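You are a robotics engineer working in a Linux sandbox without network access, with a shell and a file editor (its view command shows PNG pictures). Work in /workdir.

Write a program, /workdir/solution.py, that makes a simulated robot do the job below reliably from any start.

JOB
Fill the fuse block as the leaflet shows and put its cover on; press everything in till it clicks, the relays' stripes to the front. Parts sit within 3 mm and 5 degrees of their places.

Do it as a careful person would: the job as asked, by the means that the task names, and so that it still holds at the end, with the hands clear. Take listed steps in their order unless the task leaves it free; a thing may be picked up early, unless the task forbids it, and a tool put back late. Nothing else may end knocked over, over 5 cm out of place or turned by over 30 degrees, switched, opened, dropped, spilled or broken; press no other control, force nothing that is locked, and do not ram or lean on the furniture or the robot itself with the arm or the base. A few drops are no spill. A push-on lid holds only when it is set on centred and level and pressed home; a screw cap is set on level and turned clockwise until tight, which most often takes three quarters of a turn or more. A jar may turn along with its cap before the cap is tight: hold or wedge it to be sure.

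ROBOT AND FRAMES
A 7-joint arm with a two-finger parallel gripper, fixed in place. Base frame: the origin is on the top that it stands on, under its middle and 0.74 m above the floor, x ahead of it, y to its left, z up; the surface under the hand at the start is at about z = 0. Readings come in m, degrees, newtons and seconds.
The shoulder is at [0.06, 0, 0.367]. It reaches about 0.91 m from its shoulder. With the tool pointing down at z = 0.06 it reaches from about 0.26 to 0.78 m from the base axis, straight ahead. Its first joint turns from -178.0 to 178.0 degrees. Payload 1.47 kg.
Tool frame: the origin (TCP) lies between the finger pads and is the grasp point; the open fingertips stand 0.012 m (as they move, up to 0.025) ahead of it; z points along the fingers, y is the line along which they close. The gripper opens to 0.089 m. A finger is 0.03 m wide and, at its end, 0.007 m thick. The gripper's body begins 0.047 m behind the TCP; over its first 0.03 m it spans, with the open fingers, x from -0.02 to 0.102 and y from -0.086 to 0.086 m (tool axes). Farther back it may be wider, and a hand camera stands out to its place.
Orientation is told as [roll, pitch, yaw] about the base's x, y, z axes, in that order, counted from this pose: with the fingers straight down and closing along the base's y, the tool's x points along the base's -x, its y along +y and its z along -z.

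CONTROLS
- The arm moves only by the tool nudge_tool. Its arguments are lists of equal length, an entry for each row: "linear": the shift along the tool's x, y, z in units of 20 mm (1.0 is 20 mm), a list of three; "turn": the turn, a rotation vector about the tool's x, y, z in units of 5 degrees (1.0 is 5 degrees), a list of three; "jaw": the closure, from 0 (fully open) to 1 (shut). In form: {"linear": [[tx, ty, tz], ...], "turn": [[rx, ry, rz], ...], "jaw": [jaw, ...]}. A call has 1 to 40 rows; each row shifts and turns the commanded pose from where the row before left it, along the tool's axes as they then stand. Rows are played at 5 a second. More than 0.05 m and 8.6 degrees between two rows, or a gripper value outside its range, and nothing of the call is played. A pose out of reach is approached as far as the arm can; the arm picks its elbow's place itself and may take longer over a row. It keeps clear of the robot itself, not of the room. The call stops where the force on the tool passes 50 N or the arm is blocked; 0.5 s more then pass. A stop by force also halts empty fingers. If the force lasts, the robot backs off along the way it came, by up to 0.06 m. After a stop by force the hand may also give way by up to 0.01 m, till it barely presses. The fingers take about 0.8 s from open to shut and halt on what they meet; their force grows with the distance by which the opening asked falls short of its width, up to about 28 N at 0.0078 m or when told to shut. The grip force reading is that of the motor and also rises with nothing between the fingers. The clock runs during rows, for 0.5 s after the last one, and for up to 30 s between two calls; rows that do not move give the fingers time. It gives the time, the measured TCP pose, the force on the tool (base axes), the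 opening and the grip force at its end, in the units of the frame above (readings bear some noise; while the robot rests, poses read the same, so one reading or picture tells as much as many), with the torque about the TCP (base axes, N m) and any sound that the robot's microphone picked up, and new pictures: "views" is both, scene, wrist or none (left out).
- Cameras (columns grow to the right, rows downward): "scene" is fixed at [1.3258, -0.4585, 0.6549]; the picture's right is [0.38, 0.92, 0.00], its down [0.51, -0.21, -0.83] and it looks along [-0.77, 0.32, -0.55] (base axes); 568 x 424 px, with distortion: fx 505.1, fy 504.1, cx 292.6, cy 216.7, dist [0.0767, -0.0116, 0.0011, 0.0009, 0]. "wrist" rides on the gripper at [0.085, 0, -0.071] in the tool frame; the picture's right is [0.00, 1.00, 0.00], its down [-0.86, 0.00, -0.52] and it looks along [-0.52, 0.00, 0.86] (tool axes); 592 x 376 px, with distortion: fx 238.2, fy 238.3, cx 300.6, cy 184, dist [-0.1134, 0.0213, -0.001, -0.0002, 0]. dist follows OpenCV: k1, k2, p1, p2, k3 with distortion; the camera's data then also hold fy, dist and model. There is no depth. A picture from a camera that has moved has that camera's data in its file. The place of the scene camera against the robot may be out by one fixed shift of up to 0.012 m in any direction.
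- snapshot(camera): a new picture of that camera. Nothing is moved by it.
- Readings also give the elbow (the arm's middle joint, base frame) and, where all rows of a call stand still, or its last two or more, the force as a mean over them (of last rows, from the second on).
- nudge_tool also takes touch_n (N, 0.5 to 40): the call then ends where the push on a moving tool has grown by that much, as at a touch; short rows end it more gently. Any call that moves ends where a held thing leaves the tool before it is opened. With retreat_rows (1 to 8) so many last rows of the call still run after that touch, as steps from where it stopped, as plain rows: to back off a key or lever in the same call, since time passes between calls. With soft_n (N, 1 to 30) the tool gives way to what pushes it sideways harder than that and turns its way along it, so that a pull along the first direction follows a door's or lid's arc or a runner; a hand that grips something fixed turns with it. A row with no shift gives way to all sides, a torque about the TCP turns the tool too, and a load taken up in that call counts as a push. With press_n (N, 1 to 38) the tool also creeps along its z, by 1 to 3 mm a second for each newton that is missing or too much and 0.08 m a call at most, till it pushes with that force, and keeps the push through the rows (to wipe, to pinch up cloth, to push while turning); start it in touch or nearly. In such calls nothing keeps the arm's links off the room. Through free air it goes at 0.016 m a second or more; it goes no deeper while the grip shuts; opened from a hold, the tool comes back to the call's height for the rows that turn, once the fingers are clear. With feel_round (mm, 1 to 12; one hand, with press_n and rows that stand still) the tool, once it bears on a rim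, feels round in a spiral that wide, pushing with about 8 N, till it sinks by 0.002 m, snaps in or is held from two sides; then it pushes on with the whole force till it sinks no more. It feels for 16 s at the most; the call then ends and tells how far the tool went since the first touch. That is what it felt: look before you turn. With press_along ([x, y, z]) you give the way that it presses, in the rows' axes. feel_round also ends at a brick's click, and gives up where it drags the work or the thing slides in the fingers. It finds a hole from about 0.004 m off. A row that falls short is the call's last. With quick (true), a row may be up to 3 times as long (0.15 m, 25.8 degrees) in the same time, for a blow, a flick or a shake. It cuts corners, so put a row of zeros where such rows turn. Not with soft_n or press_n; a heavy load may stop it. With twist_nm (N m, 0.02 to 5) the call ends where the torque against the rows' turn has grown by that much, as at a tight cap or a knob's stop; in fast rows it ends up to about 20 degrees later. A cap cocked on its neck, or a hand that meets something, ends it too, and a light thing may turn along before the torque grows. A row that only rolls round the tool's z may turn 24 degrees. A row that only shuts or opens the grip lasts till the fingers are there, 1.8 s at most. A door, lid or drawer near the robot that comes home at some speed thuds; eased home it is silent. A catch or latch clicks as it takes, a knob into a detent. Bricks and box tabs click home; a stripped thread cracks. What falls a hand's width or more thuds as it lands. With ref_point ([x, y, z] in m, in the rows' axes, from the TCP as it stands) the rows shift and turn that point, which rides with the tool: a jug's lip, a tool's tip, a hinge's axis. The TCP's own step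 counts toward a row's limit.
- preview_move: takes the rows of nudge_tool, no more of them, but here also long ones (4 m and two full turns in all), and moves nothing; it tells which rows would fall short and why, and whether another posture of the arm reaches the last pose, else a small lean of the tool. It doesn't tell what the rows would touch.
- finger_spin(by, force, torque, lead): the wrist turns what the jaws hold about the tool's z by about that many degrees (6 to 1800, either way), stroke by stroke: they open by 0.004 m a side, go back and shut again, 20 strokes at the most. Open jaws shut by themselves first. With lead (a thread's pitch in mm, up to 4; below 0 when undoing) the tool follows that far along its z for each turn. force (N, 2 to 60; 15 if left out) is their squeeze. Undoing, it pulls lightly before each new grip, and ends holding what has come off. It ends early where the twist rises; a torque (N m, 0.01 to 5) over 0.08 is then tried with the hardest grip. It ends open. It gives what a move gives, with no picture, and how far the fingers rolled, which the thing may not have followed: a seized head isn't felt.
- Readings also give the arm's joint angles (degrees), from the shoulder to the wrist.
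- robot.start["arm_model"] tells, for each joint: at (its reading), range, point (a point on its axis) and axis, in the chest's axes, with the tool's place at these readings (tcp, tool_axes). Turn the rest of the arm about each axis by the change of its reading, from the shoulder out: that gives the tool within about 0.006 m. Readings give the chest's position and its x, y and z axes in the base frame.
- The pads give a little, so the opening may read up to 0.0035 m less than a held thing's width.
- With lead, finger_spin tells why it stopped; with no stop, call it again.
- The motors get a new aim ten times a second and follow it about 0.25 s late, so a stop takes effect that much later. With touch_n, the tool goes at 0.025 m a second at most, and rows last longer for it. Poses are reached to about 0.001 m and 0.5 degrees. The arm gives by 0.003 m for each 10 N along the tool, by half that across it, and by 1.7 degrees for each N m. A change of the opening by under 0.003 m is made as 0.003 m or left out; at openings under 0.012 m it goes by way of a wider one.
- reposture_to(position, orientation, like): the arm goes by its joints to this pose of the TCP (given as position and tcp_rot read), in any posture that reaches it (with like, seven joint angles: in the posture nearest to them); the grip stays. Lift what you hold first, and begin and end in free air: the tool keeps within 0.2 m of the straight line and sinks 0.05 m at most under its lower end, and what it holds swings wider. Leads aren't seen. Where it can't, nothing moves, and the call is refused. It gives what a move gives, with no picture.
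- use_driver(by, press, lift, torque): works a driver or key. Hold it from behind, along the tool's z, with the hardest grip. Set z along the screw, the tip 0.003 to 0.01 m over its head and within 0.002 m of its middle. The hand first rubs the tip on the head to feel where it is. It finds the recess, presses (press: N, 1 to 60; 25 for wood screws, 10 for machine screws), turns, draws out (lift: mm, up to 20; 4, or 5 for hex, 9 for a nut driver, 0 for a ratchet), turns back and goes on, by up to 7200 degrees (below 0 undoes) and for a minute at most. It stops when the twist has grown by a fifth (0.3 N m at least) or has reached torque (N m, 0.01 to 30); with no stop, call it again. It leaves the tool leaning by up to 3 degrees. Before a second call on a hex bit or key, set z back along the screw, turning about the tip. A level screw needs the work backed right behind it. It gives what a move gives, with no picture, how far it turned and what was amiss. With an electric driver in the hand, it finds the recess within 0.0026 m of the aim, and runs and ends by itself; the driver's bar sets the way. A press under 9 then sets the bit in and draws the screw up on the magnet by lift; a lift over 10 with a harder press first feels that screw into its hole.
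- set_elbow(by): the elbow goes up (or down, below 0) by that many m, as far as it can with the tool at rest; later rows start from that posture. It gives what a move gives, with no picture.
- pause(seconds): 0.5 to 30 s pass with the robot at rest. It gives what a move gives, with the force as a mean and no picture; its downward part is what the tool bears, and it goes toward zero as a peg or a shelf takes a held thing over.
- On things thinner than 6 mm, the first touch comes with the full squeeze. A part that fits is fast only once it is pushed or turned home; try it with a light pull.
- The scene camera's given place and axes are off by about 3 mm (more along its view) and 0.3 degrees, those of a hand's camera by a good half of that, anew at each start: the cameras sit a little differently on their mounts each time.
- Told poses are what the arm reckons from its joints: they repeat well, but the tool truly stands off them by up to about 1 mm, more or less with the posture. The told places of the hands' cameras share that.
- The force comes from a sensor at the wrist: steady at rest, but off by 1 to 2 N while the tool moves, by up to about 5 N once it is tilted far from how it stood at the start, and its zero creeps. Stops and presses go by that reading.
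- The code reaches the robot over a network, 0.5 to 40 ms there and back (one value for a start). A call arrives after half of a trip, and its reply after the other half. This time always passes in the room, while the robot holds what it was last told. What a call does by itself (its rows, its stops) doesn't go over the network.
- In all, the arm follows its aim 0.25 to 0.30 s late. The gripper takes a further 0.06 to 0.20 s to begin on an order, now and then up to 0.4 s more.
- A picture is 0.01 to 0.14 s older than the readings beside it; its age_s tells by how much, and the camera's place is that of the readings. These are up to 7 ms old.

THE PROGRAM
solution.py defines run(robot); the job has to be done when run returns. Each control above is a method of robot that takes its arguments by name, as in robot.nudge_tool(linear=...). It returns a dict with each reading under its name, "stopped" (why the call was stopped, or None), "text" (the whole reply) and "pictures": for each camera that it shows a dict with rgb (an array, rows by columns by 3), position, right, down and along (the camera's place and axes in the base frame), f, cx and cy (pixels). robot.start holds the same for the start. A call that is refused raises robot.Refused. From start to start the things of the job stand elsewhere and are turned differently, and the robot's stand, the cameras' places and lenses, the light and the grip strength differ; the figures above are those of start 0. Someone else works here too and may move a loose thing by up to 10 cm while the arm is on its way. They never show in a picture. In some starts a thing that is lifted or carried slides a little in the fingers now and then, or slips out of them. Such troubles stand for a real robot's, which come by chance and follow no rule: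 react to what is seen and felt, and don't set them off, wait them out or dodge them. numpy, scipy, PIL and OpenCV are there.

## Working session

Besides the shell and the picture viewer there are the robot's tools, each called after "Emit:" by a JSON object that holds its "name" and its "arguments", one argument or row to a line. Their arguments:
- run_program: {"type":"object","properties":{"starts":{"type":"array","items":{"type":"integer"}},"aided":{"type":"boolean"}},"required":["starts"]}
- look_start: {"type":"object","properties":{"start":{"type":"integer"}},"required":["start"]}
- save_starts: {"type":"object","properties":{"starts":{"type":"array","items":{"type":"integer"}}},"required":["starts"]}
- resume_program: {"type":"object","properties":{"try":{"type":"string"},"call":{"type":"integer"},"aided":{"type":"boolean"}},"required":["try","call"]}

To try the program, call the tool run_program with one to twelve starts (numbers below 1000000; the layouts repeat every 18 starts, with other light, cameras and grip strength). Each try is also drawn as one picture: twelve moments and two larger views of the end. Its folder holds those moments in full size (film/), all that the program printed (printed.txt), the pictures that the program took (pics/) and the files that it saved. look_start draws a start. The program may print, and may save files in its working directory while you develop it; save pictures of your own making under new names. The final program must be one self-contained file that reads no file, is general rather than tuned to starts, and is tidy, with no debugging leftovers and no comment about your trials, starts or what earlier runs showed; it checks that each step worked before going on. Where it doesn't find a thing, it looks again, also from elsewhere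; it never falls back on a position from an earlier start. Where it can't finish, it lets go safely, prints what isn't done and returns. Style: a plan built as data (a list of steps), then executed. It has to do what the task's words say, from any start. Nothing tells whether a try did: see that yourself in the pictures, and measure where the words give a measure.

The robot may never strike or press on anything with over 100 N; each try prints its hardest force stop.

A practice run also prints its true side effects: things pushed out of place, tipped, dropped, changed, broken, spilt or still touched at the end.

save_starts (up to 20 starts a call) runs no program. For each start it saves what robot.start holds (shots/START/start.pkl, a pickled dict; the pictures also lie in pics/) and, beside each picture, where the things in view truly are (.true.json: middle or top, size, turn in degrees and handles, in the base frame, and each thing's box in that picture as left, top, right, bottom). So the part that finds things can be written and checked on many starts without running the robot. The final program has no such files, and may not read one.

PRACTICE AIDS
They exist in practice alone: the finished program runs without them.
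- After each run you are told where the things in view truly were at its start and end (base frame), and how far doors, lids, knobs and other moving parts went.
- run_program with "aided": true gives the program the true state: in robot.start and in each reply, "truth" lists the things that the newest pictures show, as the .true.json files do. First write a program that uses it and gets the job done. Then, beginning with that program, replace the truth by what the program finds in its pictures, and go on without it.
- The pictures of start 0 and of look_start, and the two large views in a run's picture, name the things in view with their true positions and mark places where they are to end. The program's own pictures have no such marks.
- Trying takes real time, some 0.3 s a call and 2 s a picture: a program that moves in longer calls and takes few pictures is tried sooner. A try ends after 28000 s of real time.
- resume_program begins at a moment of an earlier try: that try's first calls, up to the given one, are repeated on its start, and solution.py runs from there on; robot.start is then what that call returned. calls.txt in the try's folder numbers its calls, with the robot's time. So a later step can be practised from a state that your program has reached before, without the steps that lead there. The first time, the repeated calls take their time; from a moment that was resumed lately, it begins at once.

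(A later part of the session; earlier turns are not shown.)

Emit:
{"name": "run_program", "arguments": {
  "starts": [87,88,89,90,91,92,93,94,95,96,97,98]
}}

```text
start 87: the program ran to its end; ended at 1006 s after 603 calls; force stops 1, the hardest at 50 N; side effects: none; picture: runs/042_start87/film.png
truly, at the start (base frame, m): blade fuse middle [0.328, -0.266, 0.004], turned -35.0 degrees; blade fuse middle [0.25, -0.253, 0.004], turned -136.0 degrees; blade fuse middle [-0.071, -0.265, 0.004], turned -108.0 degrees; blade fuse middle [0.056, -0.375, 0.004], turned 104.0 degrees; blade fuse middle [0.269, -0.202, 0.004], turned 145.0 degrees; blade fuse middle [0.153, -0.324, 0.005], turned -76.0 degrees; blade fuse middle [0.219, -0.104, 0.004], turned -51.0 degrees; blade fuse middle [0.05, -0.464, 0.004], turned -71.0 degrees; plug-in relay middle [0.205, -0.54, 0.014], turned 146.0 degrees; plug-in relay middle [0.436, -0.448, 0.025], turned -45.0 degrees; plug-in relay middle [0.392, -0.491, 0.025], turned -45.0 degrees; fuse cover middle [0.488, -0.651, 0.03], turned -69.0 degrees
truly, at the end (base frame, m): blade fuse middle [0.201, -0.351, 0.033], turned 135.0 degrees; blade fuse middle [0.229, -0.379, 0.032], turned 135.0 degrees; blade fuse middle [0.204, -0.405, 0.032], turned 135.0 degrees; blade fuse middle [0.286, -0.436, 0.032], turned 135.0 degrees; blade fuse middle [0.176, -0.377, 0.033], turned 135.0 degrees; blade fuse middle [0.258, -0.408, 0.032], turned 135.0 degrees; blade fuse middle [0.232, -0.433, 0.032], turned 135.0 degrees; blade fuse middle [0.26, -0.461, 0.033], turned 135.0 degrees; plug-in relay middle [0.235, -0.325, 0.036], turned -45.0 degrees; plug-in relay middle [0.273, -0.363, 0.035], turned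 -45.0 degrees; plug-in relay middle [0.311, -0.402, 0.035], turned -45.0 degrees; fuse cover middle [0.247, -0.389, 0.05], turned -45.0 degrees

start 88: the program ran to its end; ended at 1142 s after 690 calls; force stops 0; side effects: none; picture: runs/042_start88/film.png
truly, at the start (base frame, m): blade fuse middle [0.562, 0.038, 0.004], turned 3.0 degrees; blade fuse middle [0.417, -0.083, 0.004], turned -129.0 degrees; blade fuse middle [0.491, -0.328, 0.004], turned 118.0 degrees; blade fuse middle [0.215, -0.203, 0.004], turned 86.0 degrees; blade fuse middle [0.541, -0.236, 0.004], turned 163.0 degrees; blade fuse middle [0.403, 0.04, 0.004], turned 16.0 degrees; blade fuse middle [0.417, -0.258, 0.004], turned 42.0 degrees; blade fuse middle [0.432, -0.172, 0.004], turned 139.0 degrees; plug-in relay middle [0.725, -0.132, 0.025], turned 0.0 degrees; plug-in relay middle [0.725, -0.008, 0.025], turned 0.0 degrees; plug-in relay middle [0.725, -0.07, 0.025], turned 0.0 degrees; fuse cover middle [0.894, -0.028, 0.03], turned -69.0 degrees
truly, at the end (base frame, m): blade fuse middle [0.61, -0.142, 0.033], turned -180.0 degrees; blade fuse middle [0.53, -0.106, 0.032], turned 180.0 degrees; blade fuse middle [0.53, -0.142, 0.033], turned 180.0 degrees; blade fuse middle [0.57, -0.142, 0.032], turned 180.0 degrees; blade fuse middle [0.49, -0.142, 0.033], turned 180.0 degrees; blade fuse middle [0.57, -0.106, 0.033], turned -180.0 degrees; blade fuse middle [0.61, -0.106, 0.032], turned 180.0 degrees; blade fuse middle [0.49, -0.106, 0.033], turned 180.0 degrees; plug-in relay middle [0.496, -0.064, 0.035], turned 0.0 degrees; plug-in relay middle [0.55, -0.064, 0.035], turned 0.0 degrees; plug-in relay middle [0.604, -0.064, 0.035], turned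 0.0 degrees; fuse cover middle [0.55, -0.1, 0.05], turned 0.0 degrees
Trying again: the blue fuse is no longer where it was.
Trying again: the arm was stopped: the arm was blocked (upper arm on something outside); the commanded pose is now the measured one.
Trying again: the blue fuse is no longer where it was.

start 89: the program ran to its end; ended at 1536 s after 933 calls; force stops 1, the hardest at 50 N; side effects: none; picture: runs/042_start89/film.png
truly, at the start (base frame, m): blade fuse middle [0.05, 0.439, 0.004], turned 109.0 degrees; blade fuse middle [0.393, 0.447, 0.004], turned -72.0 degrees; blade fuse middle [0.322, 0.382, 0.004], turned -134.0 degrees; blade fuse middle [0.245, 0.63, 0.004], turned -35.0 degrees; blade fuse middle [0.254, 0.544, 0.004], turned -104.0 degrees; blade fuse middle [0.371, 0.306, 0.004], turned -160.0 degrees; blade fuse middle [0.165, 0.589, 0.004], turned 172.0 degrees; blade fuse middle [0.42, 0.529, 0.004], turned 172.0 degrees; plug-in relay middle [0.218, 0.075, 0.025], turned -90.0 degrees; plug-in relay middle [0.342, 0.075, 0.025], turned -90.0 degrees; plug-in relay middle [0.28, 0.075, 0.025], turned -90.0 degrees; fuse cover middle [0.34, -0.136, 0.03], turned -172.0 degrees
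truly, at the end (base frame, m): blade fuse middle [0.244, 0.31, 0.032], turned 90.0 degrees; blade fuse middle [0.244, 0.27, 0.032], turned 90.0 degrees; blade fuse middle [0.208, 0.27, 0.033], turned -90.0 degrees; blade fuse middle [0.244, 0.19, 0.033], turned -90.0 degrees; blade fuse middle [0.208, 0.31, 0.033], turned 90.0 degrees; blade fuse middle [0.244, 0.23, 0.032], turned -90.0 degrees; blade fuse middle [0.208, 0.23, 0.033], turned -90.0 degrees; blade fuse middle [0.538, 0.553, 0.004], turned -177.0 degrees; plug-in relay middle [0.286, 0.304, 0.035], turned -90.0 degrees; plug-in relay middle [0.286, 0.25, 0.035], turned -90.0 degrees; plug-in relay middle [0.286, 0.196, 0.036], turned -90.0 degrees; fuse cover middle [0.34, -0.136, 0.03], turned -172.0 degrees; leaflet middle [0.526, 0.269, 0.133], turned -90.0 degrees
Trying again: the arm was stopped: the held thing left the tool; the commanded pose is now the measured one.
Trying again: the arm was stopped: the held thing left the tool; the commanded pose is now the measured one.
Trying again: the orange fuse is no longer where it was.
Trying again: the arm was stopped: the held thing left the tool; the commanded pose is now the measured one.
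Trying again: no loose green fuse was found.
Trying again: no loose green fuse was found.
Trying again: no loose green fuse was found.
Stopped: no loose green fuse was found. Not done: fit the fuse in F8, put the cover on.

start 90: the program ran to its end; ended at 1031 s after 623 calls; force stops 1, the hardest at 50 N; side effects: none; picture: runs/042_start90/film.png
truly, at the start (base frame, m): blade fuse middle [0.264, -0.256, 0.004], turned 10.0 degrees; blade fuse middle [0.383, -0.093, 0.008], turned -26.0 degrees; blade fuse middle [0.158, 0.03, 0.004], turned -9.0 degrees; blade fuse middle [0.476, -0.016, 0.004], turned -106.0 degrees; blade fuse middle [0.541, 0.043, 0.004], turned -14.0 degrees; blade fuse middle [0.436, -0.243, 0.004], turned 43.0 degrees; blade fuse middle [0.57, -0.228, 0.004], turned 41.0 degrees; blade fuse middle [0.428, 0.037, 0.004], turned -49.0 degrees; plug-in relay middle [0.753, -0.11, 0.014], turned 122.0 degrees; plug-in relay middle [0.675, -0.008, 0.025], turned 0.0 degrees; plug-in relay middle [0.675, -0.07, 0.025], turned 0.0 degrees; fuse cover middle [0.875, -0.013, 0.03], turned 83.0 degrees
truly, at the end (base frame, m): blade fuse middle [0.56, -0.142, 0.032], turned 180.0 degrees; blade fuse middle [0.48, -0.106, 0.033], turned 180.0 degrees; blade fuse middle [0.48, -0.142, 0.033], turned 180.0 degrees; blade fuse middle [0.56, -0.106, 0.033], turned -180.0 degrees; blade fuse middle [0.44, -0.142, 0.032], turned 180.0 degrees; blade fuse middle [0.52, -0.106, 0.032], turned -180.0 degrees; blade fuse middle [0.52, -0.142, 0.033], turned -180.0 degrees; blade fuse middle [0.44, -0.106, 0.033], turned 180.0 degrees; plug-in relay middle [0.446, -0.064, 0.035], turned 0.0 degrees; plug-in relay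 middle [0.5, -0.064, 0.035], turned 0.0 degrees; plug-in relay middle [0.554, -0.064, 0.035], turned 0.0 degrees; fuse cover middle [0.5, -0.1, 0.05], turned 180.0 degrees
Trying again: the orange fuse is no longer where it was.
Trying again: the clear cover is no longer where it was.

start 91: the program ran to its end; ended at 1111 s after 671 calls; force stops 2, the hardest at 50 N; side effects: none; picture: runs/042_start91/film.png
truly, at the start (base frame, m): blade fuse middle [0.442, 0.31, 0.004], turned -86.0 degrees; blade fuse middle [0.378, -0.049, 0.004], turned 89.0 degrees; blade fuse middle [0.338, 0.203, 0.004], turned 107.0 degrees; blade fuse middle [0.58, 0.077, 0.004], turned -17.0 degrees; blade fuse middle [0.684, 0.07, 0.004], turned 176.0 degrees; blade fuse middle [0.34, 0.114, 0.004], turned -47.0 degrees; blade fuse middle [0.583, 0.354, 0.004], turned -121.0 degrees; blade fuse middle [0.519, 0.309, 0.004], turned 145.0 degrees; plug-in relay middle [0.213, 0.122, 0.014], turned 37.0 degrees; plug-in relay middle [0.366, -0.118, 0.025], turned -135.0 degrees; plug-in relay middle [0.322, -0.074, 0.025], turned -135.0 degrees; fuse cover middle [0.161, -0.169, 0.03], turned 110.0 degrees; leaflet middle [0.542, -0.217, 0.133], turned -143.0 degrees
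truly, at the end (base frame, m): blade fuse middle [0.463, 0.118, 0.032], turned 45.0 degrees; blade fuse middle [0.434, 0.089, 0.032], turned 45.0 degrees; blade fuse middle [0.409, 0.115, 0.033], turned 45.0 degrees; blade fuse middle [0.378, 0.033, 0.033], turned 45.0 degrees; blade fuse middle [0.437, 0.143, 0.032], turned 45.0 degrees; blade fuse middle [0.406, 0.061, 0.032], turned 45.0 degrees; blade fuse middle [0.381, 0.086, 0.032], turned -135.0 degrees; blade fuse middle [0.352, 0.058, 0.033], turned -135.0 degrees; plug-in relay middle [0.488, 0.083, 0.035], turned -135.0 degrees; plug-in relay middle [0.45, 0.045, 0.035], turned -135.0 degrees; plug-in relay middle [0.411, 0.007, 0.035], turned -135.0 degrees; fuse cover middle [0.424, 0.071, 0.05], turned -135.0 degrees
Trying again: the arm was stopped: the held thing left the tool; the commanded pose is now the measured one.

start 92: the program ran to its end; ended at 1086 s after 652 calls; force stops 1, the hardest at 50 N; side effects: none; picture: runs/042_start92/film.png
truly, at the start (base frame, m): blade fuse middle [0.544, 0.053, 0.004], turned 112.0 degrees; blade fuse middle [0.454, 0.048, 0.004], turned -107.0 degrees; blade fuse middle [0.493, -0.275, 0.004], turned -124.0 degrees; blade fuse middle [0.377, 0.108, 0.004], turned 66.0 degrees; blade fuse middle [0.257, 0.12, 0.004], turned 7.0 degrees; blade fuse middle [0.544, -0.182, 0.004], turned 179.0 degrees; blade fuse middle [0.642, -0.175, 0.004], turned -117.0 degrees; blade fuse middle [0.664, -0.067, 0.006], turned 0.0 degrees; plug-in relay middle [0.599, -0.257, 0.014], turned 60.0 degrees; plug-in relay middle [0.656, 0.029, 0.014], turned 176.0 degrees; plug-in relay middle [0.725, -0.02, 0.025], turned 0.0 degrees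; fuse cover middle [0.906, -0.06, 0.03], turned 146.0 degrees
truly, at the end (base frame, m): blade fuse middle [0.49, -0.056, 0.032], turned -180.0 degrees; blade fuse middle [0.53, -0.056, 0.033], turned 180.0 degrees; blade fuse middle [0.53, -0.092, 0.033], turned 180.0 degrees; blade fuse middle [0.57, -0.092, 0.033], turned 180.0 degrees; blade fuse middle [0.49, -0.092, 0.032], turned 180.0 degrees; blade fuse middle [0.57, -0.056, 0.032], turned 180.0 degrees; blade fuse middle [0.61, -0.056, 0.033], turned 180.0 degrees; blade fuse middle [0.61, -0.092, 0.032], turned 180.0 degrees; plug-in relay middle [0.496, -0.014, 0.035], turned 0.0 degrees; plug-in relay middle [0.55, -0.014, 0.035], turned 0.0 degrees; plug-in relay middle [0.604, -0.014, 0.035], turned 0.0 degrees; fuse cover middle [0.55, -0.05, 0.05], turned 0.0 degrees
Trying again: the blue fuse is no longer where it was.
Trying again: the arm was stopped: the held thing left the tool; the commanded pose is now the measured one.

start 93: the program ran to its end; ended at 1210 s after 727 calls; force stops 0; side effects: none; picture: runs/042_start93/film.png
truly, at the start (base frame, m): blade fuse middle [0.328, 0.096, 0.004], turned -105.0 degrees; blade fuse middle [0.166, -0.006, 0.004], turned -147.0 degrees; blade fuse middle [0.258, 0.14, 0.004], turned 12.0 degrees; blade fuse middle [0.297, -0.156, 0.004], turned -112.0 degrees; blade fuse middle [0.562, -0.178, 0.004], turned -90.0 degrees; blade fuse middle [0.423, 0.058, 0.004], turned -113.0 degrees; blade fuse middle [0.438, -0.179, 0.004], turned 7.0 degrees; blade fuse middle [0.522, 0.072, 0.004], turned -154.0 degrees; plug-in relay middle [0.675, -0.082, 0.025], turned 0.0 degrees; plug-in relay middle [0.589,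 0.06, 0.014], turned -165.0 degrees; plug-in relay middle [0.675, -0.02, 0.025], turned 0.0 degrees; fuse cover middle [0.847, -0.048, 0.03], turned 108.0 degrees; leaflet middle [0.523, 0.245, 0.133], turned -4.0 degrees
truly, at the end (base frame, m): blade fuse middle [0.56, -0.092, 0.033], turned 180.0 degrees; blade fuse middle [0.481, -0.056, 0.032], turned 180.0 degrees; blade fuse middle [0.48, -0.092, 0.033], turned 180.0 degrees; blade fuse middle [0.52, -0.092, 0.033], turned 180.0 degrees; blade fuse middle [0.44, -0.092, 0.033], turned 180.0 degrees; blade fuse middle [0.52, -0.056, 0.033], turned 180.0 degrees; blade fuse middle [0.56, -0.056, 0.032], turned 180.0 degrees; blade fuse middle [0.44, -0.056, 0.032], turned -180.0 degrees; plug-in relay middle [0.446, -0.014, 0.035], turned 0.0 degrees; plug-in relay middle [0.5, -0.014, 0.035], turned 0.0 degrees; plug-in relay middle [0.554, -0.014, 0.035], turned 0.0 degrees; fuse cover middle [0.5, -0.05, 0.05], turned -180.0 degrees; leaflet middle [0.523, 0.245, 0.133], turned -4.0 degrees
Trying again: the purple relay did not find its slots.
Trying again: the orange fuse is no longer where it was.

start 94: the program ran to its end; ended at 907 s after 558 calls; force stops 0; side effects: none; picture: runs/042_start94/film.png
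truly, at the start (base frame, m): blade fuse middle [0.392, -0.425, 0.004], turned 19.0 degrees; blade fuse middle [0.23, -0.591, 0.004], turned -46.0 degrees; blade fuse middle [0.256, -0.314, 0.004], turned 10.0 degrees; blade fuse middle [0.13, -0.492, 0.004], turned -69.0 degrees; blade fuse middle [0.041, -0.407, 0.004], turned 121.0 degrees; blade fuse middle [-0.086, -0.296, 0.004], turned 65.0 degrees; blade fuse middle [0.008, -0.238, 0.004], turned -87.0 degrees; blade fuse middle [0.257, -0.136, 0.004], turned 127.0 degrees; plug-in relay middle [0.225, -0.693, 0.014], turned -77.0 degrees; plug-in relay middle [0.436, -0.518, 0.025], turned -45.0 degrees; plug-in relay middle [0.393, -0.562, 0.025], turned -45.0 degrees; fuse cover middle [0.466, -0.686, 0.03], turned -117.0 degrees; leaflet middle [0.494, -0.273, 0.133], turned -45.0 degrees
truly, at the end (base frame, m): blade fuse middle [0.201, -0.421, 0.032], turned 135.0 degrees; blade fuse middle [0.23, -0.45, 0.032], turned 135.0 degrees; blade fuse middle [0.258, -0.478, 0.032], turned 135.0 degrees; blade fuse middle [0.286, -0.506, 0.032], turned 135.0 degrees; blade fuse middle [0.176, -0.447, 0.032], turned 135.0 degrees; blade fuse middle [0.204, -0.475, 0.032], turned 135.0 degrees; blade fuse middle [0.232, -0.504, 0.032], turned 135.0 degrees; blade fuse middle [0.261, -0.532, 0.032], turned 135.0 degrees; plug-in relay middle [0.235, -0.396, 0.035], turned -45.0 degrees; plug-in relay middle [0.273, -0.434, 0.035], turned -45.0 degrees; plug-in relay middle [0.311, -0.472, 0.035], turned -45.0 degrees; fuse cover middle [0.248, -0.46, 0.05], turned -45.0 degrees; leaflet middle [0.494, -0.273, 0.133], turned -45.0 degrees

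start 95: the program ran to its end; ended at 336 s after 243 calls; force stops 0; side effects: none; picture: runs/042_start95/film.png
truly, at the start (base frame, m): blade fuse middle [0.231, -0.191, 0.004], turned -103.0 degrees; blade fuse middle [0.4, -0.239, 0.004], turned 16.0 degrees; blade fuse middle [0.381, -0.118, 0.008], turned -172.0 degrees; blade fuse middle [0.46, 0.014, 0.004], turned 158.0 degrees; blade fuse middle [0.189, 0.114, 0.004], turned 119.0 degrees; blade fuse middle [0.517, 0.032, 0.004], turned 76.0 degrees; blade fuse middle [0.396, 0.009, 0.004], turned 81.0 degrees; blade fuse middle [0.599, 0.013, 0.004], turned 3.0 degrees; plug-in relay middle [0.594, -0.195, 0.014], turned 37.0 degrees; plug-in relay middle [0.675, -0.008, 0.025], turned 0.0 degrees; plug-in relay middle [0.675, -0.07, 0.025], turned 0.0 degrees; fuse cover middle [0.829, -0.12, 0.03], turned 158.0 degrees; leaflet middle [0.493, 0.194, 0.133], turned -6.0 degrees
truly, at the end (base frame, m): blade fuse middle [0.231, -0.191, 0.004], turned -103.0 degrees; blade fuse middle [0.4, -0.239, 0.004], turned 16.0 degrees; blade fuse middle [0.381, -0.118, 0.008], turned -172.0 degrees; blade fuse middle [0.46, 0.014, 0.004], turned 158.0 degrees; blade fuse middle [0.189, 0.114, 0.004], turned 119.0 degrees; blade fuse middle [0.517, 0.032, 0.004], turned 76.0 degrees; blade fuse middle [0.396, 0.009, 0.004], turned 81.0 degrees; blade fuse middle [0.599, 0.013, 0.004], turned 3.0 degrees; plug-in relay middle [0.594, -0.195, 0.014], turned 37.0 degrees; plug-in relay middle [0.446, -0.064, 0.035], turned 0.0 degrees; plug-in relay middle [0.675, -0.07, 0.025], turned 0.0 degrees; fuse cover middle [0.829, -0.12, 0.03], turned 158.0 degrees
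Trying again: no loose purple relay was found.
Trying again: no loose purple relay was found.
Trying again: no loose purple relay was found.
Stopped: no loose purple relay was found. Not done: fit the relay in R2, fit the relay in R3, fit the fuse in F1, fit the fuse in F2, fit the fuse in F3, fit the fuse in F4, fit the fuse in F5, fit the fuse in F6, fit the fuse in F7, fit the fuse in F8, put the cover on.

start 96: the program ran to its end; ended at 1092 s after 623 calls; force stops 1, the hardest at 50 N; side effects: none; picture: runs/042_start96/film.png
truly, at the start (base frame, m): blade fuse middle [0.542, -0.139, 0.004], turned 149.0 degrees; blade fuse middle [0.718, -0.23, 0.004], turned -11.0 degrees; blade fuse middle [0.386, -0.403, 0.004], turned -101.0 degrees; blade fuse middle [0.656, -0.359, 0.004], turned 43.0 degrees; blade fuse middle [0.476, -0.177, 0.004], turned -113.0 degrees; blade fuse middle [0.46, -0.282, 0.006], turned 156.0 degrees; blade fuse middle [0.328, -0.389, 0.004], turned 87.0 degrees; blade fuse middle [0.476, -0.343, 0.004], turned 67.0 degrees; plug-in relay middle [0.192, -0.101, 0.014], turned -90.0 degrees; plug-in relay middle [0.207, -0.389, 0.014], turned 70.0 degrees; plug-in relay middle [0.175, -0.28, 0.025], turned 180.0 degrees; fuse cover middle [-0.012, -0.261, 0.03], turned 47.0 degrees; leaflet middle [0.318, -0.546, 0.133], turned 178.0 degrees
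truly, at the end (base frame, m): blade fuse middle [0.29, -0.208, 0.033], turned 180.0 degrees; blade fuse middle [0.37, -0.244, 0.033], turned 0.0 degrees; blade fuse middle [0.37, -0.208, 0.033], turned 0.0 degrees; blade fuse middle [0.33, -0.208, 0.032], turned 180.0 degrees; blade fuse middle [0.41, -0.208, 0.033], turned 0.0 degrees; blade fuse middle [0.33, -0.244, 0.033], turned 0.0 degrees; blade fuse middle [0.29, -0.244, 0.034], turned 0.0 degrees; blade fuse middle [0.41, -0.244, 0.033], turned 0.0 degrees; plug-in relay middle [0.404, -0.286, 0.035], turned -180.0 degrees; plug-in relay middle [0.35, -0.286, 0.036], turned -180.0 degrees; plug-in relay middle [0.296, -0.286, 0.035], turned -180.0 degrees; fuse cover middle [0.35, -0.25, 0.05], turned 180.0 degrees

start 97: the program ran to its end; ended at 838 s after 519 calls; force stops 0; side effects: none; picture: runs/042_start97/film.png
truly, at the start (base frame, m): blade fuse middle [0.499, 0.017, 0.004], turned -114.0 degrees; blade fuse middle [0.325, -0.127, 0.004], turned 89.0 degrees; blade fuse middle [0.336, -0.34, 0.004], turned 71.0 degrees; blade fuse middle [0.461, -0.221, 0.004], turned -179.0 degrees; blade fuse middle [0.239, -0.296, 0.004], turned -27.0 degrees; blade fuse middle [0.536, -0.243, 0.004], turned -77.0 degrees; blade fuse middle [0.36, -0.244, 0.004], turned 85.0 degrees; blade fuse middle [0.155, -0.141, 0.004], turned -16.0 degrees; plug-in relay middle [0.625, -0.132, 0.025], turned 0.0 degrees; plug-in relay middle [0.625, -0.008, 0.025], turned 0.0 degrees; plug-in relay middle [0.625, -0.07, 0.025], turned 0.0 degrees; fuse cover middle [0.788, -0.232, 0.03], turned 103.0 degrees; leaflet middle [0.412, 0.186, 0.133], turned 4.0 degrees
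truly, at the end (base frame, m): blade fuse middle [0.39, -0.106, 0.033], turned 180.0 degrees; blade fuse middle [0.43, -0.106, 0.032], turned 0.0 degrees; blade fuse middle [0.43, -0.142, 0.033], turned -180.0 degrees; blade fuse middle [0.51, -0.106, 0.033], turned 180.0 degrees; blade fuse middle [0.39, -0.142, 0.033], turned 180.0 degrees; blade fuse middle [0.47, -0.106, 0.033], turned -180.0 degrees; blade fuse middle [0.47, -0.142, 0.032], turned 180.0 degrees; blade fuse middle [0.51, -0.142, 0.033], turned 180.0 degrees; plug-in relay middle [0.396, -0.064, 0.035], turned 0.0 degrees; plug-in relay middle [0.45, -0.064, 0.035], turned 0.0 degrees; plug-in relay middle [0.504, -0.064, 0.035], turned 0.0 degrees; fuse cover middle [0.45, -0.1, 0.05], turned -180.0 degrees; leaflet middle [0.412, 0.186, 0.133], turned 4.0 degrees

start 98: the program ran to its end; ended at 980 s after 585 calls; force stops 1, the hardest at 50 N; side effects: none; picture: runs/042_start98/film.png
truly, at the start (base frame, m): blade fuse middle [0.505, -0.316, 0.004], turned 84.0 degrees; blade fuse middle [0.573, -0.286, 0.004], turned -14.0 degrees; blade fuse middle [0.316, -0.307, 0.004], turned 28.0 degrees; blade fuse middle [0.271, 0.038, 0.004], turned 157.0 degrees; blade fuse middle [0.159, -0.125, 0.004], turned 143.0 degrees; blade fuse middle [0.443, -0.324, 0.004], turned -14.0 degrees; blade fuse middle [0.52, -0.038, 0.004], turned 87.0 degrees; blade fuse middle [0.434, -0.257, 0.004], turned -160.0 degrees; plug-in relay middle [0.675, -0.182, 0.025], turned 0.0 degrees; plug-in relay middle [0.675, -0.058, 0.025], turned 0.0 degrees; plug-in relay middle [0.675, -0.12, 0.025], turned 0.0 degrees; fuse cover middle [0.833, -0.312, 0.03], turned -1.0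 degrees; leaflet middle [0.638, 0.113, 0.133], turned -1.0 degrees
truly, at the end (base frame, m): blade fuse middle [0.56, -0.192, 0.033], turned 180.0 degrees; blade fuse middle [0.48, -0.156, 0.033], turned 180.0 degrees; blade fuse middle [0.48, -0.192, 0.032], turned 180.0 degrees; blade fuse middle [0.52, -0.192, 0.033], turned -180.0 degrees; blade fuse middle [0.44, -0.192, 0.033], turned 180.0 degrees; blade fuse middle [0.52, -0.156, 0.032], turned 180.0 degrees; blade fuse middle [0.561, -0.156, 0.032], turned 180.0 degrees; blade fuse middle [0.44, -0.156, 0.032], turned 180.0 degrees; plug-in relay middle [0.446, -0.114, 0.035], turned 0.0 degrees; plug-in relay middle [0.5, -0.114, 0.036], turned 0.0 degrees; plug-in relay middle [0.554, -0.114, 0.035], turned 0.0 degrees; fuse cover middle [0.5, -0.15, 0.05], turned 0.0 degrees
Trying again: the clear cover is no longer where it was.
Trying again: the arm was stopped: the held thing left the tool; the commanded pose is now the measured one.
```

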